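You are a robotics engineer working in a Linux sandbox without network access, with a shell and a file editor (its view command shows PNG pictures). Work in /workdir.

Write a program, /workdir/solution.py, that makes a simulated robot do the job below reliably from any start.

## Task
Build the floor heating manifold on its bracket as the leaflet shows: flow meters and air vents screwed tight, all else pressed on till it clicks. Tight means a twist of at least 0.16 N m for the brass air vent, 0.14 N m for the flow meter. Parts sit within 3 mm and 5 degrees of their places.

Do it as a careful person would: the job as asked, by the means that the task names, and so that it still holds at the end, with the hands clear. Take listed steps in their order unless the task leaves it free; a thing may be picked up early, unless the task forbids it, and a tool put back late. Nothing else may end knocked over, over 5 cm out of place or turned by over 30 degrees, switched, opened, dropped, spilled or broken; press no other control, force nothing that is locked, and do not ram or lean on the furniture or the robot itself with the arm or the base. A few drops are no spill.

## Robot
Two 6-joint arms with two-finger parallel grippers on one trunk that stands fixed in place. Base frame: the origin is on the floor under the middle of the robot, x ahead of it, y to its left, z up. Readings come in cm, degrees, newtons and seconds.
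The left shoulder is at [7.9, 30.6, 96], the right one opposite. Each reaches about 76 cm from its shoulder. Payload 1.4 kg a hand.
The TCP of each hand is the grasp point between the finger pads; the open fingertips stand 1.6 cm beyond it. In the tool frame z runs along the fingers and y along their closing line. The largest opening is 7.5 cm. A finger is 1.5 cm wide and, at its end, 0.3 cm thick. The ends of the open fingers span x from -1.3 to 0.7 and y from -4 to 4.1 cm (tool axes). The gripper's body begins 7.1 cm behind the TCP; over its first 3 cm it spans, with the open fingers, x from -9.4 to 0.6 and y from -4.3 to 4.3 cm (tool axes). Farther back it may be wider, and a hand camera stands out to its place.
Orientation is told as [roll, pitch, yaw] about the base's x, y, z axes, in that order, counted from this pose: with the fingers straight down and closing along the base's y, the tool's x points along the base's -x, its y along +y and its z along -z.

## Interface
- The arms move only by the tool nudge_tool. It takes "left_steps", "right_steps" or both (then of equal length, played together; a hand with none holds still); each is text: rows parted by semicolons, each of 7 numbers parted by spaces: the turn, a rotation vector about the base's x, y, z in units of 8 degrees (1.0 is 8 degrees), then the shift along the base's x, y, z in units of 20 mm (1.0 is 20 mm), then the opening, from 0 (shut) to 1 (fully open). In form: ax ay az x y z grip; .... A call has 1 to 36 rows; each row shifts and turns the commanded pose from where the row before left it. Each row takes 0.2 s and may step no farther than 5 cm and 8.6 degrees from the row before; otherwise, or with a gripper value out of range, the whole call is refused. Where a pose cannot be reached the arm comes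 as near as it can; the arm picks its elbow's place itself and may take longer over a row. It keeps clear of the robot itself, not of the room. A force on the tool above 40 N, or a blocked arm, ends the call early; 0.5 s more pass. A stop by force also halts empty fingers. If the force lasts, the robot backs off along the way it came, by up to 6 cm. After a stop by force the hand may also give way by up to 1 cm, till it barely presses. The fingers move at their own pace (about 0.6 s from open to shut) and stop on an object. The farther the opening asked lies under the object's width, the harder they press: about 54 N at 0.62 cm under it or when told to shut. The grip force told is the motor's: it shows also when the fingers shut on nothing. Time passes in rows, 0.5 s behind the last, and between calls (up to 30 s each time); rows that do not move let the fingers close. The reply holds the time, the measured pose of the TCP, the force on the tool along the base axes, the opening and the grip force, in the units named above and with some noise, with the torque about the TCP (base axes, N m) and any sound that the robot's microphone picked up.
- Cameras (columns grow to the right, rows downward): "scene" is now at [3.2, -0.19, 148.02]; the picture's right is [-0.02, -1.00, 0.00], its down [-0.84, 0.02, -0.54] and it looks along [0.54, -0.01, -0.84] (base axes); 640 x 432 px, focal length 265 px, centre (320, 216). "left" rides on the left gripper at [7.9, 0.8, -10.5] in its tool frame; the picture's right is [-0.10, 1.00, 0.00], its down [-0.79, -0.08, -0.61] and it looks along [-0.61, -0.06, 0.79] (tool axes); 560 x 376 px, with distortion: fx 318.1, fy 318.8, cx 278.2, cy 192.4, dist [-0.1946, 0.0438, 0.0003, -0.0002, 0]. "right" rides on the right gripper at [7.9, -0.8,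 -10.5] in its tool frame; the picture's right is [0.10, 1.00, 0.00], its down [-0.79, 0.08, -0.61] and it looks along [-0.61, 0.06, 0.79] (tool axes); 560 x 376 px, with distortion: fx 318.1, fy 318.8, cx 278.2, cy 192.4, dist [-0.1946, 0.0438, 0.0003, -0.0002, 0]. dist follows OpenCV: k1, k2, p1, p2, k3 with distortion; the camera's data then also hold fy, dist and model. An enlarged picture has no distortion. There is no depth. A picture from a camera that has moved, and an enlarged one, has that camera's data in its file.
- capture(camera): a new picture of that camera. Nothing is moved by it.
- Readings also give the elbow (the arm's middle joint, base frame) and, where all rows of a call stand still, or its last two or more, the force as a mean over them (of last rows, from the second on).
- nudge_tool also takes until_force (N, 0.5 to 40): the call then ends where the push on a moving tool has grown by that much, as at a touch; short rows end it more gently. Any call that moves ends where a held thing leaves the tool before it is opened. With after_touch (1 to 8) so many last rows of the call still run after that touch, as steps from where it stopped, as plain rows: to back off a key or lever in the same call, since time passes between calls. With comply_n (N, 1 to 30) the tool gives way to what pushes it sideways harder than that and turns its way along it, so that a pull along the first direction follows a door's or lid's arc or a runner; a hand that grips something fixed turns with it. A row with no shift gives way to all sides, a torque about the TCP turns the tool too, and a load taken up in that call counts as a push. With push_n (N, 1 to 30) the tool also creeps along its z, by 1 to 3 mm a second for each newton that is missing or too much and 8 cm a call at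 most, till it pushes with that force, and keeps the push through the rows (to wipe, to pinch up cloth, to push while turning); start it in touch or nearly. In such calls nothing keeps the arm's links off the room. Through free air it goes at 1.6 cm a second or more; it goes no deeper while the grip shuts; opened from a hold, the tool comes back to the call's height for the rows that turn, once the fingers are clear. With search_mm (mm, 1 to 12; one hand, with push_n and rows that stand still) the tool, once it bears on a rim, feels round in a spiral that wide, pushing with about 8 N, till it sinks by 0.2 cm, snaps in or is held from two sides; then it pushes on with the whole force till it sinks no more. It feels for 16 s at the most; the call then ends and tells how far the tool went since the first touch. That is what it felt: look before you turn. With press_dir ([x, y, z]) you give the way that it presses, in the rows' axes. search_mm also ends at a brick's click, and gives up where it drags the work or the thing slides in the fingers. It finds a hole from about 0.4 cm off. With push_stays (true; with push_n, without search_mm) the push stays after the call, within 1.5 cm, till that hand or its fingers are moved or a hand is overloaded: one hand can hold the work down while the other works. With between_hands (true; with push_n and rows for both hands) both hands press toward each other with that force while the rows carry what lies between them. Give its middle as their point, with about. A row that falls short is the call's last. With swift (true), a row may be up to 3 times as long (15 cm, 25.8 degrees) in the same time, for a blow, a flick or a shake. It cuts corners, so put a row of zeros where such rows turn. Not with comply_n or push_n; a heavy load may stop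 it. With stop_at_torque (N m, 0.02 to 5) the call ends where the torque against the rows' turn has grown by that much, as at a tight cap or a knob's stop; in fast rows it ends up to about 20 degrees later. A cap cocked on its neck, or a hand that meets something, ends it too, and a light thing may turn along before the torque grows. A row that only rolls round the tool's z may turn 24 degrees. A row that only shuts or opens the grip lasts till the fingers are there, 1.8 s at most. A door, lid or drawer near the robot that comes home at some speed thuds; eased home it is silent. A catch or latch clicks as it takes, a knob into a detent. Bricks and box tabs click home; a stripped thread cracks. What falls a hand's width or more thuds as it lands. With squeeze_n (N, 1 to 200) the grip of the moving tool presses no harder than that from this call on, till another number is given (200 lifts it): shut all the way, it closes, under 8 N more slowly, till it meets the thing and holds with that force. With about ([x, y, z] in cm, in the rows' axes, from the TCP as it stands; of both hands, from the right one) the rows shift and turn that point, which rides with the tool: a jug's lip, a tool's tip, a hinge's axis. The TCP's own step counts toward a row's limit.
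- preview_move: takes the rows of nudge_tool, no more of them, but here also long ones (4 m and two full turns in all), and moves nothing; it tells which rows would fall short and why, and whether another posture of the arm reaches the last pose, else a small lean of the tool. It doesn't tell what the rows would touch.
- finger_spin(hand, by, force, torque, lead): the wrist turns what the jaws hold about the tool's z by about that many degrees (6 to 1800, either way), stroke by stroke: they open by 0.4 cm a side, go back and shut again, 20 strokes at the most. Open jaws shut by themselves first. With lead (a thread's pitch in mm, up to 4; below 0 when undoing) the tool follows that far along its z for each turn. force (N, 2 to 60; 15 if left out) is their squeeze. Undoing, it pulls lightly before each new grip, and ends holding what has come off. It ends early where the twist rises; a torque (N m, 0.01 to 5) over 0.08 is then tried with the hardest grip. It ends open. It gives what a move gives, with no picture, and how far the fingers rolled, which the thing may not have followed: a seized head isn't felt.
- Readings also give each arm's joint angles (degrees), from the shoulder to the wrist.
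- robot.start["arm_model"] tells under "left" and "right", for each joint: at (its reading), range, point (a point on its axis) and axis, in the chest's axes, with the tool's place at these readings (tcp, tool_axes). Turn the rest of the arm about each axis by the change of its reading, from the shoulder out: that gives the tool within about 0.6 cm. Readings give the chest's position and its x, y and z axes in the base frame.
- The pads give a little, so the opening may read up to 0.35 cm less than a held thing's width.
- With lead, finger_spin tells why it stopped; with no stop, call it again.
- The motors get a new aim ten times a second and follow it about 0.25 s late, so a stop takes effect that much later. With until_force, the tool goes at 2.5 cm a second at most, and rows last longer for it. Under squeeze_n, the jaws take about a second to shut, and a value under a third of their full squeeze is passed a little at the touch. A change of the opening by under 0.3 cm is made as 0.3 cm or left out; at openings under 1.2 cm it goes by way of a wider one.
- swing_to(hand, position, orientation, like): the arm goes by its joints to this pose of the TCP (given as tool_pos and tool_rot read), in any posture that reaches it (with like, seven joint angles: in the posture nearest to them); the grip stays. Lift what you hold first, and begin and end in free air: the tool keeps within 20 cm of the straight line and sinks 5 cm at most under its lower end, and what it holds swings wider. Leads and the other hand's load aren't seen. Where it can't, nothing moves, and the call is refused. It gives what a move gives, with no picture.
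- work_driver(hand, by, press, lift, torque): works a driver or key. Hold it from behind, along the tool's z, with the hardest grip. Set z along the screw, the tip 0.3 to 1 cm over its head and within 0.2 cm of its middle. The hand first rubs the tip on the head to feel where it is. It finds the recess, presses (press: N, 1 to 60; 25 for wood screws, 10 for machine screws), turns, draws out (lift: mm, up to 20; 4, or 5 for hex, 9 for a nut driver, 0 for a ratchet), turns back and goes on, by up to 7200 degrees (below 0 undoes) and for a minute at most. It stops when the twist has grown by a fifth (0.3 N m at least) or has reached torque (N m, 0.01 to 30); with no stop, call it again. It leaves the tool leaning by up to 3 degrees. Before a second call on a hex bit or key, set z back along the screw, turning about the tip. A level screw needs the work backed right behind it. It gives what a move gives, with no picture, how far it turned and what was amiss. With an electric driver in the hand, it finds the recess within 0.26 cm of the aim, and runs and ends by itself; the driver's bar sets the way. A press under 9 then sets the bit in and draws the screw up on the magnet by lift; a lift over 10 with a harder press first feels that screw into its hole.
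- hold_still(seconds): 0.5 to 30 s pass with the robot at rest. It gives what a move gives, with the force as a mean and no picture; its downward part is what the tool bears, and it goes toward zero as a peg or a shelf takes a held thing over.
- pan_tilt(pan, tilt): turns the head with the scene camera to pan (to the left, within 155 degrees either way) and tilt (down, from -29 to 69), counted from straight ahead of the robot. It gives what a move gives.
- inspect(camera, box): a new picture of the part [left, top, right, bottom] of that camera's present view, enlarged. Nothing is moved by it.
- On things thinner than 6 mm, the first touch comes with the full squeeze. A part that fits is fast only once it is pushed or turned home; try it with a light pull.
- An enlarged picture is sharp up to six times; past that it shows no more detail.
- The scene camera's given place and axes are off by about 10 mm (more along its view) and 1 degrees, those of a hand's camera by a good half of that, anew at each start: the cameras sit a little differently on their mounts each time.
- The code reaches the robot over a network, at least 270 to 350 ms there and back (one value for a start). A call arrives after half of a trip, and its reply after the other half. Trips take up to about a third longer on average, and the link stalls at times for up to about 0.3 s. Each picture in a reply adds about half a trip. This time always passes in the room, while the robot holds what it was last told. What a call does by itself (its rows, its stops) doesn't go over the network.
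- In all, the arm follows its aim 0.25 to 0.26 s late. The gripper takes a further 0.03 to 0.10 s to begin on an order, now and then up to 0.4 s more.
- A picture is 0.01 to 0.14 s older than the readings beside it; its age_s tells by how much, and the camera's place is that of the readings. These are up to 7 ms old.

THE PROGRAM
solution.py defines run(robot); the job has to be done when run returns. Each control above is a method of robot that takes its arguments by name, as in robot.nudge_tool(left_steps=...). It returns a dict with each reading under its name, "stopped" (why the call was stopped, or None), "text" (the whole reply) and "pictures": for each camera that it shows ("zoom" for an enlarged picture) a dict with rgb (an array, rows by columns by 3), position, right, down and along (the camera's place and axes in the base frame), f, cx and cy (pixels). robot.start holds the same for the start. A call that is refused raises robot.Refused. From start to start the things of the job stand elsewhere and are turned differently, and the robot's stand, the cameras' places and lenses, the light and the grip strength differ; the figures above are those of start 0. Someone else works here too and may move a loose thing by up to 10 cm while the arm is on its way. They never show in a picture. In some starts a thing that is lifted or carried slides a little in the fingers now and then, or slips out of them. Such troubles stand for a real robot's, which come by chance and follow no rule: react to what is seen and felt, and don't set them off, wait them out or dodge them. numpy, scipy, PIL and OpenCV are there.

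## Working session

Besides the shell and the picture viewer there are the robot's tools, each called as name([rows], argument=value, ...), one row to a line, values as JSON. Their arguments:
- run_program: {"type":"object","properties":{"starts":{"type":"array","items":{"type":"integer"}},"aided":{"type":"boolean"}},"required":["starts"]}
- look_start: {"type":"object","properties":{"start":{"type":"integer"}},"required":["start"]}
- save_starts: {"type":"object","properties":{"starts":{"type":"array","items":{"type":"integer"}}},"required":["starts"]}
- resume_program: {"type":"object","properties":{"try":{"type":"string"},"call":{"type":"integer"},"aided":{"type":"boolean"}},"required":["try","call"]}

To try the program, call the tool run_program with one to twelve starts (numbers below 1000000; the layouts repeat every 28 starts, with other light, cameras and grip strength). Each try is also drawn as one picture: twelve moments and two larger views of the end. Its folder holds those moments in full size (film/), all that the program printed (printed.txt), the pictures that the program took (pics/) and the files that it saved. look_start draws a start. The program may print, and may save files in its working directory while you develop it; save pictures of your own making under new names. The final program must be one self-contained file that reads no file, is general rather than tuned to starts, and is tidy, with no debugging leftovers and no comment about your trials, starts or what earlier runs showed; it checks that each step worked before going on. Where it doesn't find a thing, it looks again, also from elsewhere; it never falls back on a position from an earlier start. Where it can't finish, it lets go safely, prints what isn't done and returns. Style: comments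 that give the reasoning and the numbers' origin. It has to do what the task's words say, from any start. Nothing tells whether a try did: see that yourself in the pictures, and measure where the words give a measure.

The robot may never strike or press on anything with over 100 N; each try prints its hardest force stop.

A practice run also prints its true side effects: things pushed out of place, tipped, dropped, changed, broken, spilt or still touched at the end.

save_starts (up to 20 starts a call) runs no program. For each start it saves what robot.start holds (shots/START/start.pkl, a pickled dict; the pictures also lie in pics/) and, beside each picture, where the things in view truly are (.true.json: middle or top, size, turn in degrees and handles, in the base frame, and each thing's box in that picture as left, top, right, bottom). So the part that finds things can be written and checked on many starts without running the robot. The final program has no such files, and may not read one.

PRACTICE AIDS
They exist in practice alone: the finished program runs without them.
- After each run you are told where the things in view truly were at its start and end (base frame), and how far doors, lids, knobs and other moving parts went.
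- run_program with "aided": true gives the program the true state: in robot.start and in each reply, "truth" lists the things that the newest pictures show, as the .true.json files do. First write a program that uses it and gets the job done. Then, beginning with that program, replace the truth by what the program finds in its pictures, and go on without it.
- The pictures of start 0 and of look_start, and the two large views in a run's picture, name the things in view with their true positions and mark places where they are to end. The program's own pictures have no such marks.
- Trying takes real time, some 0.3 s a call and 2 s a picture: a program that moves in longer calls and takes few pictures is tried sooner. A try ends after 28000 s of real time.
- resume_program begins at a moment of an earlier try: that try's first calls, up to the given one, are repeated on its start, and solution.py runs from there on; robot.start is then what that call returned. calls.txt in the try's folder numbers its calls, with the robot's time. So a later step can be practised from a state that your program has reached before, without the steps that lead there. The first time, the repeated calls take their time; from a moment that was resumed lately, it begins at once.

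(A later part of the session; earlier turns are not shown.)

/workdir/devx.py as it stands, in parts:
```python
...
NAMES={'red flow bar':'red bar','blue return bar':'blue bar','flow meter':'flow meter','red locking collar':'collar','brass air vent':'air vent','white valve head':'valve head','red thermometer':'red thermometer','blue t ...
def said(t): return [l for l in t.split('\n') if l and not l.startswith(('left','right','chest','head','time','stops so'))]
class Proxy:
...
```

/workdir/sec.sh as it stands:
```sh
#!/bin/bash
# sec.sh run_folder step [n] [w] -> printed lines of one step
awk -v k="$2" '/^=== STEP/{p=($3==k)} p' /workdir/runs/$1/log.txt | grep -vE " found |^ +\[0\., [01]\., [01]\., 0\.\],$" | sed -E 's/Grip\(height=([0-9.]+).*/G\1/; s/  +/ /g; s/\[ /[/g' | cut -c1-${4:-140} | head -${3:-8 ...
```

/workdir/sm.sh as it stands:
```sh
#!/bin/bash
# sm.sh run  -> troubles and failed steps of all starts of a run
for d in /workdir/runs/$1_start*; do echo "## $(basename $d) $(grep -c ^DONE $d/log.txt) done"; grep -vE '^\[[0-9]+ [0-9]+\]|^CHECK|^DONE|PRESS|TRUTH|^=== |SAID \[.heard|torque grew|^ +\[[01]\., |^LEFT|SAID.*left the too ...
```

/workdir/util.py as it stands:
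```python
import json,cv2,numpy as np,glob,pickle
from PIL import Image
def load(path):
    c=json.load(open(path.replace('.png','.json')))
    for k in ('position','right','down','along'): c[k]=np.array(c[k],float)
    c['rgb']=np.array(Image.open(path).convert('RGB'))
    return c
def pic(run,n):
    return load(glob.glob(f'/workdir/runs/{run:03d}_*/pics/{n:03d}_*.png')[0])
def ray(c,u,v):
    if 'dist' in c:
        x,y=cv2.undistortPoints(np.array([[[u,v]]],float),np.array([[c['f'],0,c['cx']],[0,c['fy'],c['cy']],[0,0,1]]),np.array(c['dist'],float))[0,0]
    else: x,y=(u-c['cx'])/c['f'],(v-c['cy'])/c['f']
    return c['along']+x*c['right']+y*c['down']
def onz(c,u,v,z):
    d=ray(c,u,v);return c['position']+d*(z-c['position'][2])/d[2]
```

```bash
cd /workdir && ./sm.sh 037 150 | cut -c1-170 | head -230
```

```text
## 037_start28 14 done
EMULATED DROP red bar from [44.15 28.34 90.05] tumble 0
red bar, rear rail: the red bar has left the fingers
      2 red bar, rear rail: left arm fell short of a row
FAILED 1 red bar 221 s [62.4, -5.6] t5 z80.8
EMULATED DROP flow meter from [ 68.34 -35.14  86.3 ] tumble 15
flow meter, left socket: the flow meter has left the fingers
EMULATED DROP air vent from [ 62.69 -39.02  88.82] tumble 0
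air vent, red bar: the air vent has left the fingers
air vent, blue bar: the air vent is not where it was
EMULATED DROP valve head from [ 45.12 -21.41  86.53] tumble 15
valve head, left boss: the valve head has left the fingers
EMULATED DROP valve head from [ 48.27 -34.23  89.49] tumble 0
valve head, middle boss: the valve head has left the fingers
valve head, right boss: no valve head is in sight
      2 valve head, right boss: no hand can bring the valve head to its place
FAILED 12 valve head 122 s [52.3, -6.6] t5 z82.0
      3 valve head, right boss: no hand can bring the valve head to its place
FAILED 12 valve head 182 s [52.3, -6.6] t5 z82.0
valve head, right boss: the valve head is not where it was
      2 valve head, right boss: no hand can bring the valve head to its place
FAILED 12 valve head 164 s [52.3, -6.6] t5 z82.0
red thermometer, red bar: the red thermometer is not where it was
## 037_start29 14 done
EMULATED DROP flow meter from [ 65.68 -31.72  89.02] tumble 15
flow meter, left socket: the flow meter has left the fingers
      3 flow meter, right socket: no hand can bring the flow meter to its place
FAILED 4 flow meter 101 s [62.5, -6.5] t0 z85.8
EMULATED DROP air vent from [ 60.   -38.12  85.08] tumble 15
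air vent, blue bar: the air vent has left the fingers
EMULATED DROP collar from [ 43.74 -10.08  87.79] tumble 30
collar, middle meter: the collar has left the fingers
EMULATED DROP valve head from [ 43.9 -33.4  88.1] tumble 0
valve head, middle boss: the valve head has left the fingers
red thermometer, red bar: the red thermometer does not click
      2 red thermometer, red bar: no hand can bring the red thermometer to its place
FAILED 13 red thermometer 158 s 
EMULATED DROP blue thermometer from [ 54.37 -42.96  84.15] tumble 0
blue thermometer, blue bar: the blue thermometer has left the fingers
      3 red thermometer, red bar: no red thermometer is in sight
FAILED 13 red thermometer 85 s 
      3 red thermometer, red bar: no red thermometer is in sight
FAILED 13 red thermometer 107 s 
## 037_start31 13 done
EMULATED DROP red bar from [52.12 25.91 87.2 ] tumble 0
red bar, rear rail: the red bar has left the fingers
EMULATED DROP air vent from [ 55.21 -28.23  89.42] tumble 30
air vent, red bar: the air vent has left the fingers
EMULATED DROP air vent from [ 57.81 -42.67  85.55] tumble 30
air vent, blue bar: the air vent has left the fingers
      2 air vent, blue bar: the thread of the air vent does not catch
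FAILED 6 air vent 367 s [47.3, -18.4] t178 z82.8
      2 air vent, blue bar: the thread of the air vent does not catch
air vent, blue bar: the air vent is not where it was
FAILED 6 air vent 210 s [52.3, -19.1] t90 z75.0
   [846] SAID ['stopped in row 6 (right hand): the force on the tool passed its limit at 46 N (the readings are from after the stop)']
air vent, blue bar: right arm stopped in row 6 (right hand): the force on the tool passed its limit at 46 N (the readings are from after the stop)
air vent, blue bar: no hand can bring the air vent to its place
air vent, blue bar: the air vent is not where it was
FAILED 6 air vent 96 s [52.3, -19.1] t90 z75.0
EMULATED DROP collar from [39.97  2.83 93.81] tumble 0
collar, left meter: the collar has left the fingers
EMULATED DROP collar from [39.7  -5.53 92.09] tumble 30
collar, middle meter: the collar has left the fingers
EMULATED DROP valve head from [ 39.54 -25.95  87.46] tumble 0
valve head, middle boss: the valve head has left the fingers
      3 valve head, right boss: no hand can bring the valve head to its place
FAILED 12 valve head 199 s [47.5, -6.5] t0 z82.1
      2 valve head, right boss: no hand can bring the valve head to its place
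valve head, right boss: no valve head is in sight
FAILED 12 valve head 351 s [47.5, -6.5] t0 z82.1
      2 valve head, right boss: no valve head is in sight
valve head, right boss: no hand can bring the valve head to its place
FAILED 12 valve head 446 s [47.5, -6.5] t0 z82.1
## 037_start34 11 done
EMULATED DROP blue bar from [55.65 25.41 87.2 ] tumble 15
blue bar, front rail: the blue bar has left the fingers
EMULATED DROP air vent from [ 62.3  -22.32  85.08] tumble 15
air vent, blue bar: the air vent has left the fingers
   [532] SAID ['stopped in row 13 (right hand): the force on the tool passed its limit at 47 N (the readings are from after the stop)']
air vent, blue bar: right arm stopped in row 13 (right hand): the force on the tool passed its limit at 47 N (the readings are from after the stop)
   [543] SAID ['stopped in row 12 (right hand): the force on the tool passed its limit at 49 N (the readings are from after the stop)']
air vent, blue bar: right arm stopped in row 12 (right hand): the force on the tool passed its limit at 49 N (the readings are from after the stop)
FAILED 6 air vent 120 s [62.5, -13.3] t0 z85.8
   [554] SAID ['stopped in row 12 (right hand): the force on the tool passed its limit at 53 N (the readings are from after the stop)']
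air vent, blue bar: right arm stopped in row 12 (right hand): the force on the tool passed its limit at 53 N (the readings are from after the stop)
      2 air vent, blue bar: no hand can bring the air vent to its place
FAILED 6 air vent 87 s [62.5, -13.3] t0 z85.8
air vent, blue bar: no hand can bring the air vent to its place
   [586] SAID ['stopped in row 13 (right hand): the force on the tool passed its limit at 46 N (the readings are from after the stop)']
air vent, blue bar: right arm stopped in row 13 (right hand): the force on the tool passed its limit at 46 N (the readings are from after the stop)
air vent, blue bar: no hand can bring the air vent to its place
FAILED 6 air vent 86 s [62.5, -13.3] t0 z85.8
EMULATED DROP collar from [40.59  5.22 87.67] tumble 15
collar, left meter: the collar has left the fingers
EMULATED DROP valve head from [ 46.01 -26.59  85.97] tumble 30
valve head, right boss: the valve head has left the fingers
      2 valve head, right boss: right arm fell short of a row
FAILED 12 valve head 55 s [52.5, -1.5] t1 z82.1
      3 valve head, right boss: right arm fell short of a row
FAILED 12 valve head 9 s [52.5, -1.5] t1 z82.1
      3 valve head, right boss: right arm fell short of a row
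FAILED 12 valve head 9 s [52.5, -1.5] t1 z82.1
      3 red thermometer, red bar: right arm fell short of a row
FAILED 13 red thermometer 9 s [56.3, -23.4] t0 z74.2
      3 blue thermometer, blue bar: right arm fell short of a row
FAILED 14 blue thermometer 9 s [55.5, -35.4] t0 z74.2
      3 red thermometer, red bar: right arm fell short of a row
FAILED 13 red thermometer 9 s [56.3, -23.4] t0 z74.2
      3 blue thermometer, blue bar: right arm fell short of a row
FAILED 14 blue thermometer 9 s [55.5, -35.4] t0 z74.2
      3 red thermometer, red bar: right arm fell short of a row
FAILED 13 red thermometer 9 s [56.3, -23.4] t0 z74.2
      3 blue thermometer, blue bar: right arm fell short of a row
FAILED 14 blue thermometer 9 s [55.5, -35.4] t0 z74.2
## 037_start36 14 done
EMULATED DROP blue bar from [50.83 24.34 88.12] tumble 15
blue bar, front rail: the blue bar has left the fingers
EMULATED DROP flow meter from [ 65.22 -28.21  89.34] tumble 30
flow meter, middle socket: the flow meter has left the fingers
EMULATED DROP air vent from [ 61.22 -36.81  89.5 ] tumble -30
air vent, red bar: the air vent has left the fingers
   [632] SAID ['the right forearm leant on something, up to 10 N']
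   [634] SAID ['the right forearm leant on something, up to 35 N', 'hardest press of base, trunk or arm so far: 35 N']
   [636] SAID ['the right forearm leant on something, up to 45 N', 'hardest press of base, trunk or arm so far: 45 N', 'stopped in row 8 (right hand):
air vent, blue bar: right arm stopped in row 8 (right hand): the arm was blocked (forearm on something outside)
   [637] SAID ['the right forearm leant on something, up to 15 N', 'hardest press of base, trunk or arm so far: 45 N']
   [642] SAID ['hardest press of base, trunk or arm so far: 45 N']
   [644] SAID ['the right forearm leant on something, up to 17 N', 'hardest press of base, trunk or arm so far: 45 N']
   [646] SAID ['the right forearm leant on something, up to 45 N', 'hardest press of base, trunk or arm so far: 45 N', 'stopped in row 6 (right hand):
air vent, blue bar: right arm stopped in row 6 (right hand): the arm was blocked (forearm on something outside)
   [647] SAID ['the right forearm leant on something, up to 14 N', 'hardest press of base, trunk or arm so far: 45 N']
   [652] SAID ['hardest press of base, trunk or arm so far: 45 N']
   [654] SAID ['hardest press of base, trunk or arm so far: 45 N']
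   [655] SAID ['the right forearm leant on something, up to 27 N', 'hardest press of base, trunk or arm so far: 45 N']
   [657] SAID ['the right forearm leant on something, up to 46 N', 'hardest press of base, trunk or arm so far: 46 N', 'stopped in row 5 (right hand):
air vent, blue bar: right arm stopped in row 5 (right hand): the arm was blocked (forearm on something outside)
   [658] SAID ['the right forearm leant on something, up to 24 N', 'hardest press of base, trunk or arm so far: 46 N']
FAILED 6 air vent 97 s [62.5, -13.3] t0 z85.8
   [663] SAID ['hardest press of base, trunk or arm so far: 46 N']
   [665] SAID ['hardest press of base, trunk or arm so far: 46 N']
   [666] SAID ['the right forearm leant on something, up to 19 N', 'hardest press of base, trunk or arm so far: 46 N']
   [668] SAID ['the right forearm leant on something, up to 38 N', 'hardest press of base, trunk or arm so far: 46 N', 'stopped in row 5 (right hand):
air vent, blue bar: right arm stopped in row 5 (right hand): the arm was blocked (forearm on something outside)
   [669] SAID ['the right forearm leant on something, up to 8 N', 'hardest press of base, trunk or arm so far: 46 N']
   [674] SAID ['hardest press of base, trunk or arm so far: 46 N']
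   [676] SAID ['hardest press of base, trunk or arm so far: 46 N']
   [677] SAID ['the right forearm leant on something, up to 16 N', 'hardest press of base, trunk or arm so far: 46 N']
   [679] SAID ['the right forearm leant on something, up to 47 N', 'hardest press of base, trunk or arm so far: 47 N', 'stopped in row 7 (right hand):
air vent, blue bar: right arm stopped in row 7 (right hand): the arm was blocked (forearm on something outside)
   [680] SAID ['the right forearm leant on something, up to 14 N', 'hardest press of base, trunk or arm so far: 47 N']
   [685] SAID ['hardest press of base, trunk or arm so far: 47 N']
   [687] SAID ['the right forearm leant on something, up to 26 N', 'hardest press of base, trunk or arm so far: 47 N']
   [689] SAID ['the right forearm leant on something, up to 34 N', 'hardest press of base, trunk or arm so far: 47 N']
   [691] SAID ['the right forearm leant on something, up to 45 N', 'hardest press of base, trunk or arm so far: 47 N', 'stopped in row 5 (right hand):
air vent, blue bar: right arm stopped in row 5 (right hand): the arm was blocked (forearm on something outside)
   [692] SAID ['the right forearm leant on something, up to 13 N', 'hardest press of base, trunk or arm so far: 47 N']
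FAILED 6 air vent 111 s [62.5, -13.3] t0 z85.8
   [697] SAID ['hardest press of base, trunk or arm so far: 47 N']
   [699] SAID ['hardest press of base, trunk or arm so far: 47 N']
   [701] SAID ['hardest press of base, trunk or arm so far: 47 N']
   [703] SAID ['hardest press of base, trunk or arm so far: 47 N']
   [705] SAID ['hardest press of base, trunk or arm so far: 47 N']
   [706] SAID ['hardest press of base, trunk or arm so far: 47 N']
   [708] SAID ['hardest press of base, trunk or arm so far: 47 N']
   [709] SAID ['hardest press of base, trunk or arm so far: 47 N']
   [710] SAID ['hardest press of base, trunk or arm so far: 47 N']
   [711] SAID ['hardest press of base, trunk or arm so far: 47 N']
   [712] SAID ['hardest press of base, trunk or arm so far: 47 N']
   [713] SAID ['hardest press of base, trunk or arm so far: 47 N']
   [714] SAID ['hardest press of base, trunk or arm so far: 47 N']
   [716] SAID ['hardest press of base, trunk or arm so far: 47 N']
   [717] SAID ['hardest press of base, trunk or arm so far: 47 N']
   [719] SAID ['hardest press of base, trunk or arm so far: 47 N']
   [720] SAID ['hardest press of base, trunk or arm so far: 47 N']
   [721] SAID ['hardest press of base, trunk or arm so far: 47 N']
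   [722] SAID ['hardest press of base, trunk or arm so far: 47 N']
   [724] SAID ['hardest press of base, trunk or arm so far: 47 N']
   [726] SAID ['hardest press of base, trunk or arm so far: 47 N']
   [728] SAID ['hardest press of base, trunk or arm so far: 47 N']
   [729] SAID ['hardest press of base, trunk or arm so far: 47 N']
   [730] SAID ['hardest press of base, trunk or arm so far: 47 N']
   [732] SAID ['hardest press of base, trunk or arm so far: 47 N']
   [733] SAID ['hardest press of base, trunk or arm so far: 47 N']
   [734] SAID ['hardest press of base, trunk or arm so far: 47 N']
   [735] SAID ['hardest press of base, trunk or arm so far: 47 N']
   [736] SAID ['hardest press of base, trunk or arm so far: 47 N']
   [737] SAID ['hardest press of base, trunk or arm so far: 47 N']
   [739] SAID ['hardest press of base, trunk or arm so far: 47 N']
   [740] SAID ['hardest press of base, trunk or arm so far: 47 N']
   [742] SAID ['hardest press of base, trunk or arm so far: 47 N']
   [743] SAID ['hardest press of base, trunk or arm so far: 47 N']
   [744] SAID ['hardest press of base, trunk or arm so far: 47 N']
   [746] SAID ['hardest press of base, trunk or arm so far: 47 N']
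   [747] SAID ['hardest press of base, trunk or arm so far: 47 N']
   [748] SAID ['hardest press of base, trunk or arm so far: 47 N']
   [749] SAID ['hardest press of base, trunk or arm so far: 47 N']
   [750] SAID ['hardest press of base, trunk or arm so far: 47 N']
   [752] SAID ['hardest press of base, trunk or arm so far: 47 N']
   [754] SAID ['hardest press of base, trunk or arm so far: 47 N']
   [756] SAID ['hardest press of base, trunk or arm so far: 47 N']
   [757] SAID ['hardest press of base, trunk or arm so far: 47 N']
   [758] SAID ['hardest press of base, trunk or arm so far: 47 N']
   [759] SAID ['hardest press of base, trunk or arm so far: 47 N']
   [760] SAID ['hardest press of base, trunk or arm so far: 47 N']
   [761] SAID ['hardest press of base, trunk or arm so far: 47 N']
   [762] SAID ['hardest press of base, trunk or arm so far: 47 N']
   [763] SAID ['hardest press of base, trunk or arm so far: 47 N']
   [764] SAID ['hardest press of base, trunk or arm so far: 47 N']
   [765] SAID ['hardest press of base, trunk or arm so far: 47 N']
   [766] SAID ['hardest press of base, trunk or arm so far: 47 N']
   [767] SAID ['hardest press of base, trunk or arm so far: 47 N']
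   [768] SAID ['hardest press of base, trunk or arm so far: 47 N']
   [769] SAID ['hardest press of base, trunk or arm so far: 47 N']
   [770] SAID ['hardest press of base, trunk or arm so far: 47 N']
   [771] SAID ['hardest press of base, trunk or arm so far: 47 N']
   [772] SAID ['hardest press of base, trunk or arm so far: 47 N']
   [773] SAID ['hardest press of base, trunk or arm so far: 47 N']
   [774] SAID ['hardest press of base, trunk or arm so far: 47 N']
   [775] SAID ['hardest press of base, trunk or arm so far: 47 N']
   [776] SAID ['hardest press of base, trunk or arm so far: 47 N']
   [777] SAID ['hardest press of base, trunk or arm so far: 47 N']
   [778] SAID ['hardest press of base, trunk or arm so far: 47 N']
   [779] SAID ['hardest press of base, trunk or arm so far: 47 N']
   [780] SAID ['hardest press of base, trunk or arm so far: 47 N']
   [781] SAID ['hardest press of base, trunk or arm so far: 47 N']
   [782] SAID ['hardest press of base, trunk or arm so far: 47 N']
   [783] SAID ['hardest press of base, trunk or arm so far: 47 N']
   [784] SAID ['hardest press of base, trunk or arm so far: 47 N']
   [785] SAID ['hardest press of base, trunk or arm so far: 47 N']
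```

```bash
cd /workdir && sed -i "s/'time','stops so'/'time','stops so','hardest press'/" devx.py && sed -i "s/|^LEFT|/|^LEFT|SAID \\\\[.hardest|/" sm.sh && cat sm.sh && ./sm.sh 037 140 | awk '/037_start36/{p=1} p' | grep -v "forearm" | cut -c1-150 | head -120
```

```text
#!/bin/bash
# sm.sh run  -> troubles and failed steps of all starts of a run
for d in /workdir/runs/$1_start*; do echo "## $(basename $d) $(grep -c ^DONE $d/log.txt) done"; grep -vE '^\[[0-9]+ [0-9]+\]|^CHECK|^DONE|PRESS|TRUTH|^=== |SAID \[.heard|torque grew|^ +\[[01]\., |^LEFT|SAID \[.hardest|SAID.*left the tool' $d/log.txt | uniq -c | sed -E 's/; the commanded pose is now the measured one//; s/^ +1 //' | cut -c1-${2:-170}; done
## 037_start36 14 done
EMULATED DROP blue bar from [50.83 24.34 88.12] tumble 15
blue bar, front rail: the blue bar has left the fingers
EMULATED DROP flow meter from [ 65.22 -28.21  89.34] tumble 30
flow meter, middle socket: the flow meter has left the fingers
EMULATED DROP air vent from [ 61.22 -36.81  89.5 ] tumble -30
air vent, red bar: the air vent has left the fingers
FAILED 6 air vent 97 s [62.5, -13.3] t0 z85.8
FAILED 6 air vent 111 s [62.5, -13.3] t0 z85.8
EMULATED DROP valve head from [ 45.24 -28.12  86.97] tumble 30
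valve head, middle boss: the valve head has left the fingers
valve head, right boss: right arm stopped in row 4 (right hand): the force on the tool passed its limit at 51 N (the readings are from after
valve head, right boss: right arm stopped in row 3 (right hand): the force on the tool passed its limit at 46 N (the readings are from after
valve head, right boss: right arm stopped in row 4 (right hand): the force on the tool passed its limit at 50 N (the readings are from after
FAILED 12 valve head 100 s [52.5, -1.5] t0 z82.2
valve head, right boss: right arm stopped in row 4 (right hand): the force on the tool passed its limit at 55 N (the readings are from after
valve head, right boss: right arm stopped in row 4 (right hand): the force on the tool passed its limit at 49 N (the readings are from after
valve head, right boss: right arm stopped in row 4 (right hand): the force on the tool passed its limit at 57 N (the readings are from after
FAILED 12 valve head 95 s [52.5, -1.5] t0 z82.2
      2 valve head, right boss: right arm stopped in row 17 (right hand): the force on the tool passed its limit at 48 N (the readings are f
valve head, right boss: right arm stopped in row 4 (right hand): the force on the tool passed its limit at 50 N (the readings are from after
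FAILED 12 valve head 84 s [52.5, -1.5] t0 z82.2
## 037_start39 13 done
EMULATED DROP blue bar from [48.84 17.49 90.33] tumble 15
blue bar, front rail: the blue bar has left the fingers
red bar, rear rail: left arm stopped in row 4 (left hand): the held thing left the tool
EMULATED DROP flow meter from [ 56.23 -33.87  86.12] tumble 0
flow meter, left socket: the flow meter has left the fingers
flow meter, right socket: right arm stopped in row 26 (right hand): the held thing left the tool
collar, middle meter: right arm stopped in row 17 (right hand): the held thing left the tool
      3 collar, right meter: no collar is in sight
FAILED 9 collar 72 s [57.5, -6.5] t0 z87.0
      3 collar, right meter: no collar is in sight
FAILED 9 collar 103 s [57.5, -6.5] t0 z87.0
      3 collar, right meter: no collar is in sight
FAILED 9 collar 101 s [57.5, -6.5] t0 z87.0
EMULATED DROP red thermometer from [ 44.17 -24.81  93.24] tumble 30
red thermometer, red bar: the red thermometer has left the fingers
   [1037] SAID ['stopped in row 6 (right hand): the force on the tool passed its limit at 45 N (the readings are from after the stop)']
red thermometer, red bar: right arm stopped in row 6 (right hand): the force on the tool passed its limit at 45 N (the readings are from aft
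   [1051] SAID ['stopped in row 4 (right hand): the force on the tool passed its limit at 50 N (the readings are from after the stop)']
red thermometer, red bar: right arm stopped in row 4 (right hand): the force on the tool passed its limit at 50 N (the readings are from aft
FAILED 13 red thermometer 150 s [37.8, -24.4] t90 z73.2
   [1100] SAID ['stopped in row 4 (right hand): the force on the tool passed its limit at 43 N (the readings are from after the stop)']
red thermometer, red bar: right arm stopped in row 4 (right hand): the force on the tool passed its limit at 43 N (the readings are from aft
   [1113] SAID ['stopped in row 13 (right hand): the force on the tool passed its limit at 48 N (the readings are from after the stop)']
red thermometer, red bar: right arm stopped in row 13 (right hand): the force on the tool passed its limit at 48 N (the readings are from af
   [1129] SAID ['stopped in row 5 (right hand): the force on the tool passed its limit at 43 N (the readings are from after the stop)']
red thermometer, red bar: right arm stopped in row 5 (right hand): the force on the tool passed its limit at 43 N (the readings are from aft
FAILED 13 red thermometer 87 s [37.8, -24.4] t90 z73.2
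red thermometer, red bar: right arm fell short of a row
   [1153] SAID ['stopped in row 4 (right hand): the force on the tool passed its limit at 42 N (the readings are from after the stop)']
red thermometer, red bar: right arm stopped in row 4 (right hand): the force on the tool passed its limit at 42 N (the readings are from aft
   [1169] SAID ['stopped in row 4 (right hand): the force on the tool passed its limit at 45 N (the readings are from after the stop)']
red thermometer, red bar: right arm stopped in row 4 (right hand): the force on the tool passed its limit at 45 N (the readings are from aft
FAILED 13 red thermometer 93 s [37.8, -24.4] t90 z73.2
## 037_start41 14 done
EMULATED DROP blue bar from [55.15 18.06 90.31] tumble -15
blue bar, front rail: the blue bar has left the fingers
EMULATED DROP air vent from [ 58.28 -38.06  86.02] tumble 0
air vent, red bar: the air vent has left the fingers
EMULATED DROP collar from [43.65 -6.74 93.84] tumble 0
collar, left meter: the collar has left the fingers
   [689] SAID ['stopped in row 5 (right hand): the force on the tool passed its limit at 43 N (the readings are from after the stop)']
collar, left meter: right arm stopped in row 5 (right hand): the force on the tool passed its limit at 43 N (the readings are from after the
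      3 collar, right meter: no collar is in sight
FAILED 9 collar 82 s [62.5, -6.5] t0 z87.0
      3 collar, right meter: no collar is in sight
FAILED 9 collar 96 s [62.5, -6.5] t0 z87.0
      3 collar, right meter: no collar is in sight
FAILED 9 collar 113 s [62.5, -6.5] t0 z87.0
EMULATED DROP valve head from [ 45.12 -26.31  84.42] tumble 15
valve head, middle boss: the valve head has left the fingers
EMULATED DROP blue thermometer from [ 53.34 -37.83  89.02] tumble 30
blue thermometer, blue bar: the blue thermometer has left the fingers
## 037_start42 14 done
EMULATED DROP blue bar from [49.06 17.6  90.11] tumble 15
blue bar, front rail: the blue bar has left the fingers
EMULATED DROP red bar from [48.19 27.15 90.16] tumble 15
red bar, rear rail: the red bar has left the fingers
   [274] SAID ['stopped in row 10 (right hand): the force on the tool passed its limit at 40 N (the readings are from after the stop)']
flow meter, middle socket: right arm stopped in row 10 (right hand): the force on the tool passed its limit at 40 N (the readings are from a
flow meter, right socket: right arm fell short of a row
air vent, red bar: right arm fell short of a row
      2 air vent, blue bar: right arm fell short of a row
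red thermometer, red bar: the red thermometer does not click
      2 red thermometer, red bar: no red thermometer is in sight
FAILED 13 red thermometer 230 s [68.2, 8.8] t90 z73.8
      3 red thermometer, red bar: no red thermometer is in sight
FAILED 13 red thermometer 61 s [68.2, 8.8] t90 z73.8
      3 red thermometer, red bar: no red thermometer is in sight
FAILED 13 red thermometer 84 s [68.2, 8.8] t90 z73.8
## 037_start44 15 done
EMULATED DROP red bar from [54.13 36.99 89.9 ] tumble 0
red bar, rear rail: the red bar has left the fingers
EMULATED DROP air vent from [ 55.03 -18.81  85.25] tumble 30
air vent, blue bar: the air vent has left the fingers
EMULATED DROP collar from [43.59  7.73 90.22] tumble 30
collar, left meter: the collar has left the fingers
EMULATED DROP collar from [39.89 -8.28 87.46] tumble 15
collar, middle meter: the collar has left the fingers
EMULATED DROP collar from [45.28  1.73 84.15] tumble 0
collar, right meter: the collar has left the fingers
## 037_start45 15 done
EMULATED DROP red bar from [55.83 31.41 90.12] tumble 15
red bar, rear rail: the red bar has left the fingers
   [81] SAID ['stopped in row 8 (left hand): the force on the tool passed its limit at 41 N (the readings are from after the stop)']
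red bar, rear rail: left arm stopped in row 8 (left hand): the force on the tool passed its limit at 41 N (the readings are from after the s
   [99] SAID ['stopped in row 4 (left hand): the force on the tool passed its limit at 42 N (the readings are from after the stop)']
red bar, rear rail: left arm stopped in row 4 (left hand): the force on the tool passed its limit at 42 N (the readings are from after the s
FAILED 1 red bar 123 s [54.5, 26.8] t90 z76.4
red bar, rear rail: left arm stopped in row 8 (left hand): the arm was blocked (hand on something outside)
   [255] SAID ['stopped in row 8 (left hand): the force on the tool passed its limit at 40 N (the readings are from after the stop)']
flow meter, left socket: left arm stopped in row 8 (left hand): the force on the tool passed its limit at 40 N (the readings are from after 
   [354] SAID ['stopped in row 3 (right hand): the arm was blocked']
flow meter, middle socket: right arm stopped in row 3 (right hand): the arm was blocked
   [355] SAID ['stopped in row 1 (right hand): the arm was blocked']
flow meter, right socket: right arm fell short of a row
EMULATED DROP valve head from [ 44.07 -21.59  85.03] tumble 15
valve head, left boss: the valve head has left the fingers
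```

```bash
cd /workdir && ./sec.sh 037_start29 13 60 170; echo; ./sec.sh 037_start42 13 50 170
```

```text
=== STEP 13 red thermometer red bar
[1047 2285] plan 0.4 right red thermometer [53.8 -31.17] 0.0 (2.25, 0.15, 4.0) 55 0.0 15.0 7.5
[1049 2291] thing red thermometer 0.46 127 [-0.01 -0. 0.03 -0.01 0.01 -0. 0.19 0.01 -0. 0. -0.01 0. ]
[1051 2294] thing red thermometer 0.54 172 [0. -0.01 -0.02 0.02 0.07 -0. -0. 0.05 0. -0.01 -0.01 -0. ]
[1053 2296] thing red thermometer 0.43 445 [-0.05 0.01 -0.01 0.01 -0.19 0. 0.19 -0.03 0. -0. 0.05 -0. ]
[1053 2296] thing red thermometer 0.64 409 [-0.04 -0.01 -0. 0. -0.17 -0. 1.51 0.41 0. -0. 0.04 -0. ]
[1055 2299] thing red thermometer 0.65 451 [-0.02 -0.01 0.01 0.04 -0.21 -0. 0.1 0.05 -0. -0.01 0.05 -0. ]
[1056 2300] width 3.64
[1060 2312] held 0.42 0.54 SLID [0.29 0.05 -0.15 0.07 -2.29 -0.07]
[1060 2312] hand 0.7 518 [-0.13 0.11 -0.09 -0.02 0.15 0.09]
[1060 2312] off [-0.34 0.01 -0.12 0.47 -2.39 0.01]
[1062 2315] held 0.55 0.59 [0.13 -0. -0.21 0.34 0.51 -0.49]
[1062 2315] hand 0.69 513 [-0.04 0.09 0.16 0.06 0.04 0.12]
[1062 2315] off [-0.07 -0.03 0.18 0.31 -0.27 -0.08]
[1065 2320] held 0.54 0.55 [0.13 -0.01 -0.2 0.3 0.43 -0.45]
[1065 2320] hand 0.71 582 [-0.03 -0.03 0.05 0.12 0.03 0.03]
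[1065 2320] gauge [-0.28 -0.14 0.86 -0.66 0.87 0.38] by joints [-0.3 -0.14 0.77] [-2.57 -1.86 -0.18]
[1068 2325] push 0 [-0.06 0.12 0.24] [-3. -1.6 -1. ] 
[1069 2327] push 5 [-0.45 -0.2 -0.33] [0.7 1.3 6. ] 
[1070 2329] push 10 [-0.63 -0.37 -0.62] [-0.4 -1.4 8.3] 
[1071 2331] push 15 [-0.87 -0.38 -0.87] [-0.3 -0.6 12.7] 
[1072 2333] push 20 [-1.07 -0.59 -1.31] [0. -0.9 17.8] 
[1073 2335] push 25 [-1.19 -0.71 -1.54] [0.7 -1.2 21.8] 
[1074 2337] push 30 [-1.22 -0.87 -2.15] [-2.1 -0.9 22.9] 
[1075 2339] push 35 [-1.19 -1. -2.31] [-7.8 -1.9 27. ] 
[1076 2341] push 40 [-1.16 -1.09 -2.43] [-11.1 -2.4 31.6] 
[1079 2344] held 0.31 0.52 SLID [-0.15 0. -0.14 0.39 -2.24 -0.49]
[1079 2344] hand 0.69 583 [0.02 -0.14 -0.03 0.15 -0.18 0.13]
[1079 2344] gauge [0.07 0.09 0.66 0.56 -2.09 -0.27] by joints [-0.02 0.22 0.62] [-2.43 -1.67 -0.63]
red thermometer, red bar: the red thermometer does not click
 [1082] SAID ['heard: thud']
[1086 2359] occupant red thermometer 0.04 [-0.16 0.21 1.45 -0.42 -0.26 0. ]
[1087 2359] occupant red thermometer 0.02 [0. 0.03 1.75 1.98 -2.56 -0. ]
[1090 2359] candidate red thermometer 0.27 [50.97 50.51 76.99] 120.63
[1092 2366] hand 0.0 0 [0. 0. 0. 0. 0. 0.]
[1092 2366] examined red thermometer 0.0 0.02 [51.34 50.79 77.39] 154.62 [(np.float64(0.0), 155)]
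[1092 2366] candidate red thermometer 0.01 [48.24 48.9 75.93] 52.62
[1092 2366] candidate red thermometer 0.02 [51.12 48.2 75.92] 50.56
[1092 2366] candidate red thermometer 0.0 [51.12 47.09 76.72] 109.23
[1094 2371] hand 0.68 375 [0.08 -0.24 0.13 -0.09 -0.16 -0.2 ]
[1094 2371] candidate red thermometer 0.37 [68.99 40.18 75.79] 40.16
[1096 2377] hand 0.0 0 [0. 0. 0. 0. 0. 0.]
[1096 2377] examined red thermometer 0.05 0.28 [72.5 43.28 74.53] 145.17 [(np.float64(0.02), 79), (np.float64(0.05), 145), (np.float64(0.04), 104), (np.float64(0.04), 151
[1096 2377] candidate red thermometer 0.21 [70.21 42.43 75.66] 35.99
[1098 2381] hand 0.0 0 [0. 0. 0. 0. 0. 0.]
[1098 2381] examined red thermometer 0.02 0.35 [71.46 43.89 74.74] 159.72 [(np.float64(0.0), 159), (np.float64(0.02), 160), (np.float64(0.0), 140), (np.float64(0.0), 140)
 TRUTH red thermometer [] KNOWN [(array([71.46, 43.89, 74.74]), 160)] missing []
red thermometer, red bar: no hand can bring the red thermometer to its place
[1100 2392] occupant red thermometer 0.03 [0.25 0.3 1.05 1.26 -3. 0. ]
[1101 2392] occupant red thermometer 0.02 [0. 0.01 1.74 1.76 -2.33 0. ]
[1104 2392] candidate red thermometer 0.2 [49.27 49.79 76.16] 54.87
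[1106 2400] hand 0.0 0 [0. 0. 0. 0. 0. 0.]
[1106 2400] examined red thermometer 0 0 [49.27 49.79 76.16] 54.87 []
[1106 2400] candidate red thermometer 0.1 [52.01 50.44 77.1 ] 121.78
[1108 2405] hand 0.7 403 [0.09 0.01 0.03 0.09 -0.05 0.01]
[1108 2405] candidate red thermometer 0.33 [69.95 40.93 75.98] 40.1
[1110 2411] hand 0.0 0 [0. 0. 0. 0. 0. 0.]
[1110 2411] examined red thermometer 0 0 [69.95 40.93 75.98] 40.1 []
[1110 2411] candidate red thermometer 0.23 [59.16 47.81 75.89] 37.31
[1112 2417] hand 0.0 0 [0. 0. 0. 0. 0. 0.]

=== STEP 13 red thermometer red bar
[1004 2110] plan 1.04 right red thermometer [53.2 -28.47] 0.0 (2.25, 0.15, 4.0) 50 0.0 7.5 -7.5
[1006 2119] thing red thermometer 0.7 130 [-0.01 0.01 0.03 0.04 -0.04 0. 0.19 -0.17 -0. -0.01 0.01 0. ]
[1008 2122] thing red thermometer 0.65 172 [0. -0.01 -0.02 -0.03 0.04 -0. -0. 0.06 0. 0.01 -0.01 0. ]
[1010 2125] thing red thermometer 0.6 461 [0.03 -0.03 -0.01 0.02 0.06 -0. -0.1 0.11 0. -0.01 -0.02 0. ]
[1011 2127] width 3.83
[1017 2142] held 0.67 0.76 SLID [0.06 0.01 -0.14 0.07 1.7 -0.06]
[1017 2142] hand 0.76 1097 [-0.18 0.2 -0. -0.01 -0.24 0.24]
[1017 2142] off [-0.31 0.2 0.17 -0.12 1.23 0.2 ]
[1019 2145] held 0.78 0.79 [0. -0. -0.04 -0.09 -0.4 0.1 ]
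[1019 2145] hand 0.74 1067 [-0.04 0.02 -0.18 0.04 0.12 0.1 ]
[1019 2145] off [0. 0.05 -0.07 -0.05 -0.13 0.19]
[1022 2149] held 0.79 0.78 [-0.02 -0.02 -0.12 -0.18 -1.93 0.15]
[1022 2149] hand 0.76 1052 [-0.08 0.12 0.22 0.12 -0.31 0.18]
[1022 2149] gauge [0.02 0.03 1.77 0.07 -0.85 -0.08] by joints [0.03 -0.09 1.58] [-5.36 -2.21 6.28]
[1024 2158] held 0.78 0.79 [0.06 -0.02 -0.1 0.06 0.16 -0.14]
[1024 2158] hand 0.75 1062 [0.14 -0.18 -0.01 0.06 -0.07 -0.12]
[1024 2158] gauge [-0.15 -0.04 1.2 0.23 0.85 0.35] by joints [-0.35 0.14 1.23] [0.04 -0.66 -1.23]
[1029 2168] plan 1.11 left red thermometer [51.22 9.09] 0.0 (2.25, 0.15, 4.0) 60 -22.5 -30.0 -75.0
[1032 2179] hand 0.68 1433 [0.04 0.13 0.03 -0.05 -0.03 -0.02]
[1032 2179] thing red thermometer 0.57 114 [0.01 -0. 0. -0. -0.01 -0. -0.48 0.25 -0.34 1.29 3.8 -0.01]
[1034 2183] hand 0.69 1253 [-0. -0.05 0.01 -0.04 -0.04 -0.12]
[1034 2183] thing red thermometer 0.71 223 [0.01 0. -0. 0. -0. 0. -0.14 -0.01 0.02 -0.17 -0.54 -0. ]
[1036 2186] hand 0.55 943 [0. 0.03 0.02 -0.06 -0.22 0.27]
[1036 2186] thing red thermometer 0.5 471 [-0. -0.01 0. -0. 0. -0. 0.1 0.49 -0.07 0.25 -0.12 -0.02]
[1039 2190] hand 0.39 924 [-0.06 -0.03 -0.07 -0.02 0.04 -0.05]
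[1039 2190] thing red thermometer 0.52 450 [-0. 0. -0. -0. 0. 0. 0.01 -0.06 0.04 1.31 -0.49 -0.08]
[1040 2193] width 3.83
[1045 2200] held 0.49 0.6 SLID [-0.06 0. 0.01 0.8 -0.03 -1.38]
[1045 2200] hand 0.7 1034 [-0.03 -0.09 0.02 -0.11 -0.19 -0.06]
[1045 2200] off [-0.08 -0.1 0.02 -1.51 0.79 -0.18]
[1048 2204] held 0.59 0.62 [0.08 0.01 -0.03 0. 1.37 0.02]
[1048 2204] hand 0.7 1055 [0.11 0.18 -0.01 -0.02 -0.12 0.16]
[1048 2204] off [-0.05 0.06 -0.15 -0.06 0.1 0. ]
[1051 2209] held 0.62 0.65 [-0.02 0.01 0.03 0.16 -0.12 -0.25]
[1051 2209] hand 0.7 1074 [0. 0.05 0.1 -0.13 -0.22 -0.06]
[1051 2209] gauge [0.31 -0.03 1.71 -0.32 -1.01 0.06] by joints [0.26 -0.02 1.54] [1.26 -0.28 1.47]
[1053 2218] held 0.63 0.62 [0.02 0. -0.01 -0. 0.02 0.01]
[1053 2218] hand 0.68 1294 [-0.14 -0.27 -0.08 0.06 0.03 -0.35]
[1053 2218] gauge [-0.44 -0.68 1.1 -0.21 0.57 -0.97] by joints [-0.32 -0.35 1.14] [4.14 -2.48 -1.19]
[1056 2222] held 0.62 0.62 [-0.01 0. 0.03 0.04 -0.03 -0.06]
[1056 2222] hand 0.68 1085 [-0.16 -0.16 -0.11 0.03 0.12 -0.3 ]
[1056 2222] off [-0.07 0.03 -0.1 0.21 -0.04 0.17]
[1059 2226] held 0.6 0.62 [0.01 0.01 0.02 0.11 0.08 -0.17]
[1059 2226] hand 0.7 1115 [-0.02 -0.13 0.11 -0.02 -0.33 -0.14]
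[1059 2226] gauge [0.15 -0.25 1.61 -0.48 -0.96 0.02] by joints [0.13 -0.05 1.42] [0.92 -1.13 0.9 ]
[1061 2235] held 0.64 0.61 [0.03 0.01 0. -0.05 0.04 0.1 ]
[1061 2235] hand 0.7 1182 [-0.07 -0.22 -0.07 -0.05 -0.11 -0.28]
[1061 2235] gauge [-0.27 -0.55 1.27 -0.55 0.05 -0.71] by joints [-0.24 -0.27 1.27] [5.62 -2.87 -1.51]
[1064 2240] held 0.6 0.64 [-0.09 -0. 0.04 -0.03 -2.56 0.04]
```

```bash
cd /workdir && cat ps.py; for r in 031 032 033 037; do python ps.py runs/${r}_start* 2>&1 | grep -i thermo | head -50; done | cut -c1-200 | head -70
```

```text
import sys,glob,re,numpy as np
for d in sorted(sum((glob.glob(f'runs/{r}_start*') for r in sys.argv[1:]),[])):
    out=[];cur=None;last=None;mx=0
    for l in open(d+'/log.txt'):
        if l.startswith('=== STEP'): cur=l.split()[2]
        m=re.search(r'push (\d+) \[(.*?)\] \[(.*?)\](.*)',l)
        if m:
            f=np.linalg.norm([float(x) for x in m[3].split()]);z=float(m[2].split()[2]);mx=max(mx,f) if m[1]!='0' else 0
            last='%s:%s/%.0f/%.1f%s'%(cur,m[1],mx,z,'' if 'heard' in m[4] else '!')
        elif last and 'SAID' not in l: out.append(last);last=None
    print(d[5:].replace('_start','.'),' '.join(out))
```

```bash
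cd /workdir && python ps.py 031 032 033 037 | sed -E 's/ [0-9]:[^ ]*//g; s/ 1[0-2]:[^ ]*//g' | cut -c1-120; ./sec.sh 037_start42 13 100 170 | sed -n 51,85p
```

```text
031.0 13:20/16/-1.1 14:15/13/-0.4
031.1 13:25/21/-1.3 14:15/14/-0.5
031.11 13:25/22/-1.3 14:25/18/-0.9
031.13 13:20/17/-1.2 14:20/16/-1.0
031.15
031.16
031.3 13:15/12/-0.6 14:25/22/-0.9
031.6 13:20/17/-0.9 14:20/15/-0.7
032.15 
032.16 13:25/19/-1.4 14:20/17/-0.9
032.2 
032.4 13:15/15/-0.8 14:25/21/-1.1
032.7
032.8 
033.10 13:25/25/-0.6 14:15/13/-0.5
033.12 13:20/16/-0.8 14:20/15/-0.8
033.15 13:20/16/-1.3 14:25/21/-1.1
033.16 13:45/22/-2.1! 13:20/18/-1.1 14:15/16/-0.6
033.2
033.4 13:15/13/-0.6 14:25/22/-1.1
033.5 13:25/19/-1.3 14:20/18/-0.9
033.7 13:25/20/-1.3 14:20/16/-0.9
033.8
033.9 13:25/18/-1.2 14:25/21/-1.1
037.28 13:20/17/-1.2 14:15/14/-0.6
037.29 13:40/34/-2.4! 14:25/21/-0.9
037.31 13:20/18/-1.1 14:20/19/-0.6
037.34
037.36 13:25/21/-1.6 14:25/23/-1.2
037.39 14:20/19/-0.8
037.41 13:30/22/-1.8 14:25/20/-1.0
037.42 13:45/26/-1.9! 14:25/22/-1.1
037.44 13:25/20/-1.5 14:30/24/-1.3
037.45 13:25/19/-1.3 14:25/19/-1.2
[1064 2240] hand 0.69 1032 [-0.06 -0.14 0.07 -0.11 -0.03 -0.14]
[1064 2240] off [0.06 0.02 -0. 0.11 0.07 0.02]
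[1067 2244] held 0.61 0.62 [0. 0.01 -0.01 -0.01 -1.02 0.02]
[1067 2244] hand 0.69 1162 [0.05 -0.09 0.05 0.05 -0.31 -0.12]
[1067 2244] gauge [0.19 -0.19 1.28 -0.02 -0.08 -0.08] by joints [0.11 -0.04 1.16] [1.37 -0.7 0.96]
[1070 2250] push 0 [0.28 -0.09 0.42] [-2.6 0.6 -0.2] 
[1071 2251] push 5 [-0.08 -0.01 -0.07] [1.5 -0.6 3.6] 
[1072 2253] push 10 [-0.26 0.11 -0.42] [2.2 -1.7 6.1] 
[1073 2255] push 15 [-0.38 0.16 -0.63] [4.5 -1. 11.8] 
[1074 2258] push 20 [-0.6 0.46 -1.04] [6.6 -2.6 12.6] 
[1075 2260] push 25 [-0.69 0.41 -1.15] [4. -1.4 16.9] 
[1076 2262] push 30 [-0.73 0.08 -1.29] [0.3 0.7 20.7] 
[1077 2264] push 35 [-0.69 -0.07 -1.39] [-1.8 3. 21. ] 
[1078 2266] push 40 [-0.69 -0.13 -1.85] [-5.5 5.2 24.5] 
[1079 2268] push 45 [-0.47 -0.51 -1.88] [-7.9 6.3 24. ] 
[1082 2271] held 0.37 0.54 SLID [-0.44 -0.01 0.52 0.78 -0.78 -1.45]
[1082 2271] hand 0.69 1259 [0.01 -0.1 -0.11 0.14 -0.07 -0.14]
[1082 2271] gauge [0.88 -0.58 1.05 -2. -0.27 -0.13] by joints [0.86 -0.46 1.09] [1.64 -0.73 -1.83]
red thermometer, red bar: the red thermometer does not click
 [1085] SAID ['heard: thud']
[1089 2284] occupant red thermometer 0.02 [-0.02 -0.07 0.24 -0.68 -0.87 -0. ]
[1090 2284] occupant red thermometer 0.01 [-0.01 -0.06 0.17 1.11 3.06 -0. ]
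[1095 2292] hand 0.64 636 [-0.11 0.03 -0.07 0.09 -0.29 0.3 ]
[1098 2302] hand 0.73 1129 [-0.01 -0.15 0.04 -0.1 -0.02 -0.18]
[1100 2308] hand 0.77 247 [-0.07 0.3 -0.05 0.23 0.27 0.09]
 TRUTH red thermometer [([68.2, 8.8, 76.0], 90)] KNOWN [] missing ['red thermometer']
red thermometer, red bar: no red thermometer is in sight
[1102 2312] occupant red thermometer 0.02 [-0.01 0.03 0.24 0.45 -0.72 0. ]
[1103 2312] occupant red thermometer 0.01 [-0.07 -0.08 0.35 1.07 2.74 -0. ]
[1108 2320] hand 0.65 634 [-0.03 0. -0.02 -0.06 -0.12 0.09]
[1111 2330] hand 0.72 1079 [0.01 -0.07 0.01 -0.12 -0.1 -0.12]
[1113 2336] hand 0.78 243 [-0.07 0.21 -0.07 0.18 0.22 -0.02]
 TRUTH red thermometer [([68.2, 8.8, 76.0], 90)] KNOWN [] missing ['red thermometer']
red thermometer, red bar: no red thermometer is in sight
FAILED 13 red thermometer 230 s [68.2, 8.8] t90 z73.8
```

```bash
cd /workdir && python pk.py 037_start29 3 0.75 1049 1051 1053 1055 1060 1062 1065 1079 1086
```

```text
(no output)
```

View /workdir/tmp/m.png

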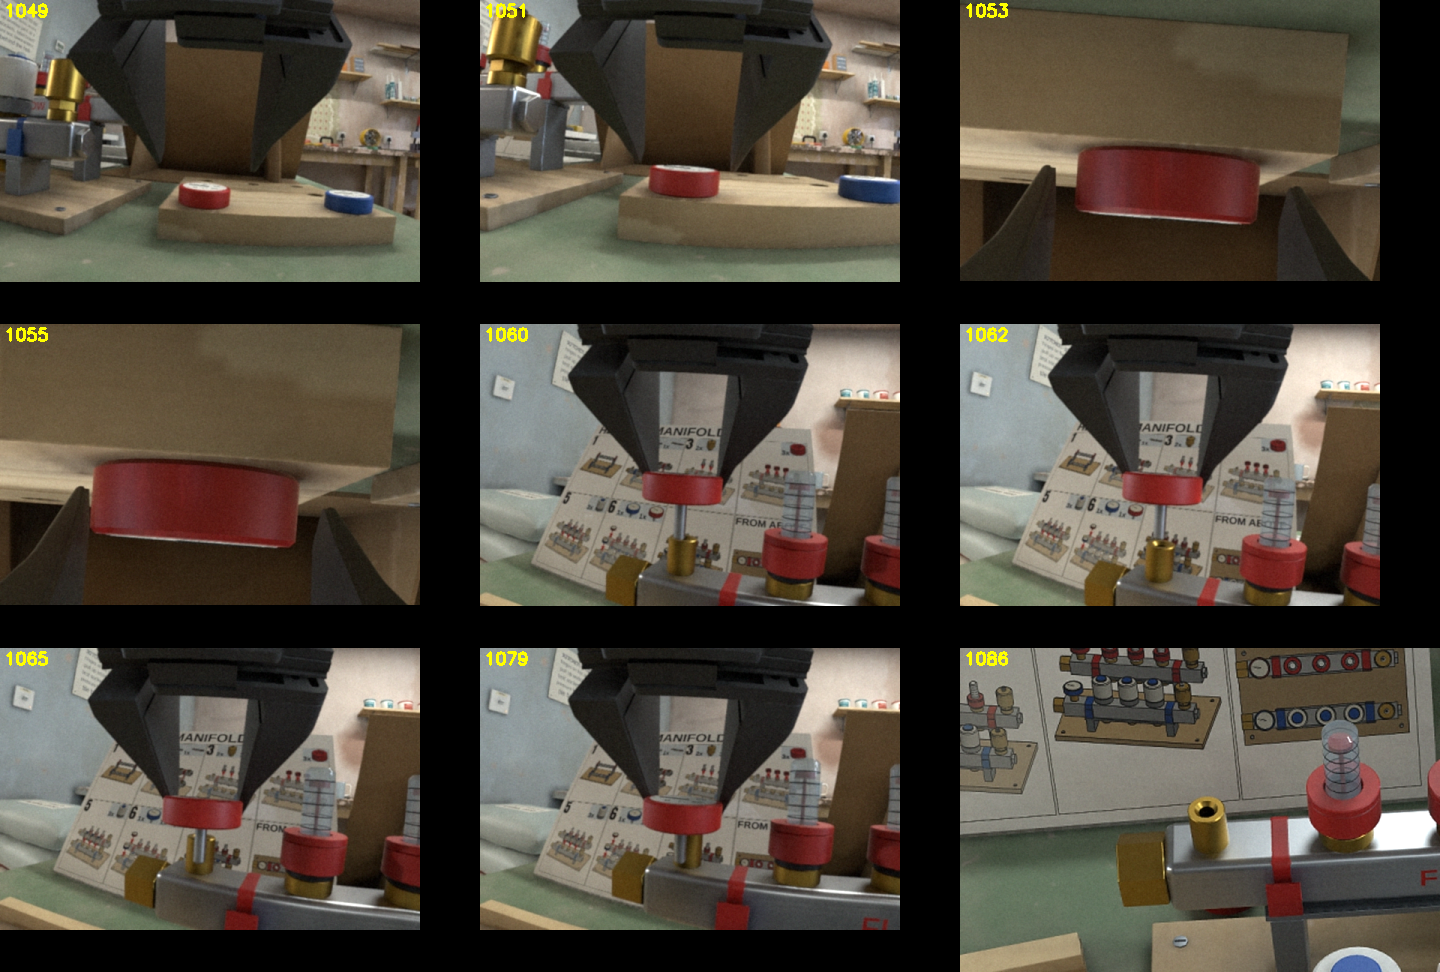

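```bash
cd /workdir && cat lib.py ov.py | cut -c1-220; grep -n "found red therm\|found blue therm\|found block" runs/037_start29/log.txt
```

```text
import glob,pickle,time,json,sys
for f in sorted(glob.glob('/workdir/src/[0-8]*.py')): exec(compile(open(f).read(),f,'exec'))
from util import pic,load
cv2.setNumThreads(1)
from PIL import Image
np.set_printoptions(precision=2,suppress=True,linewidth=200)
_c=open('/workdir/cal.py').read();exec(_c[_c.index('def overlay'):])
def pics(folder,kind=''): return sorted(glob.glob(f'/workdir/runs/{folder}/pics/*{kind}.png'))
def start(st): return pickle.load(open(f'/workdir/shots/{st}/start.pkl','rb'))
from pk import picmap
def ck(run,tag):
    import types
    m=types.ModuleType('devns');m.__dict__.update(globals())
    class Proxy: pass
    m.Proxy=Proxy;sys.modules['devns']=m
    class U(pickle.Unpickler):
        def persistent_load(s,k):
            a=np.load(f'/workdir/runs/{run}/'+k);return a.astype(np.float32) if a.dtype==np.float16 else a
    return U(open(f'/workdir/runs/{run}/ck_{tag}.pkl','rb')).load()
def shot(run,call): return View(load(picmap(run)[call]))
def draw(view,items,scale=2,flip=True):
    """items: (shape, in_camera, covers, colour)"""
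    return overlay(view,[(Trace(view,s,T,cv).pixels(T),col) for s,T,cv,col in items],scale,flip=flip)
# ov.py run call... : crop round the held part with its model drawn
from lib import *
run=sys.argv[1];L={l['call']:l for l in pickle.load(open(f'runs/{run}/looks.pkl','rb'))};ims=[]
for c in map(int,sys.argv[2:]):
    l=L[c];v=shot(run,c);name,hold=l['held'];T=inv(l['mount'])@hold;sh=SHAPES[name]
    px=Trace(v,sh,T,[(finger_shape(l['width']),inv(l['mount']),.1)]).pixels(T);m=v.project(carry(T,sh.middle()-[0,0,.7]));k=4
    x0,y0=int(m[0]-75),int(m[1]-85);im=cv2.resize(np.ascontiguousarray(v.rgb[max(y0,0):y0+170,x0:x0+150]),None,fx=k,fy=k,interpolation=cv2.INTER_CUBIC)
    im=np.clip(im*(200/np.percentile(im,98)),0,255).astype(np.uint8)
    for p in px: cv2.circle(im,(int((p[0]-x0+.5)*k),int((p[1]-max(y0,0)+.5)*k)),1,(0,255,0),-1)
    ims.append(im[::-1,::-1])
h=min(len(i) for i in ims);Image.fromarray(np.hstack([i[:h] for i in ims])).save('tmp/m.png')
12:[23 47] found block 0.78 [ 60.32 -36.75] 3.36
13:[23 47] found blue thermometer 0.76 [ 54.51 -43.18] 0.0
14:[23 47] found red thermometer 0.79 [ 53.81 -31.19] 0.0
```

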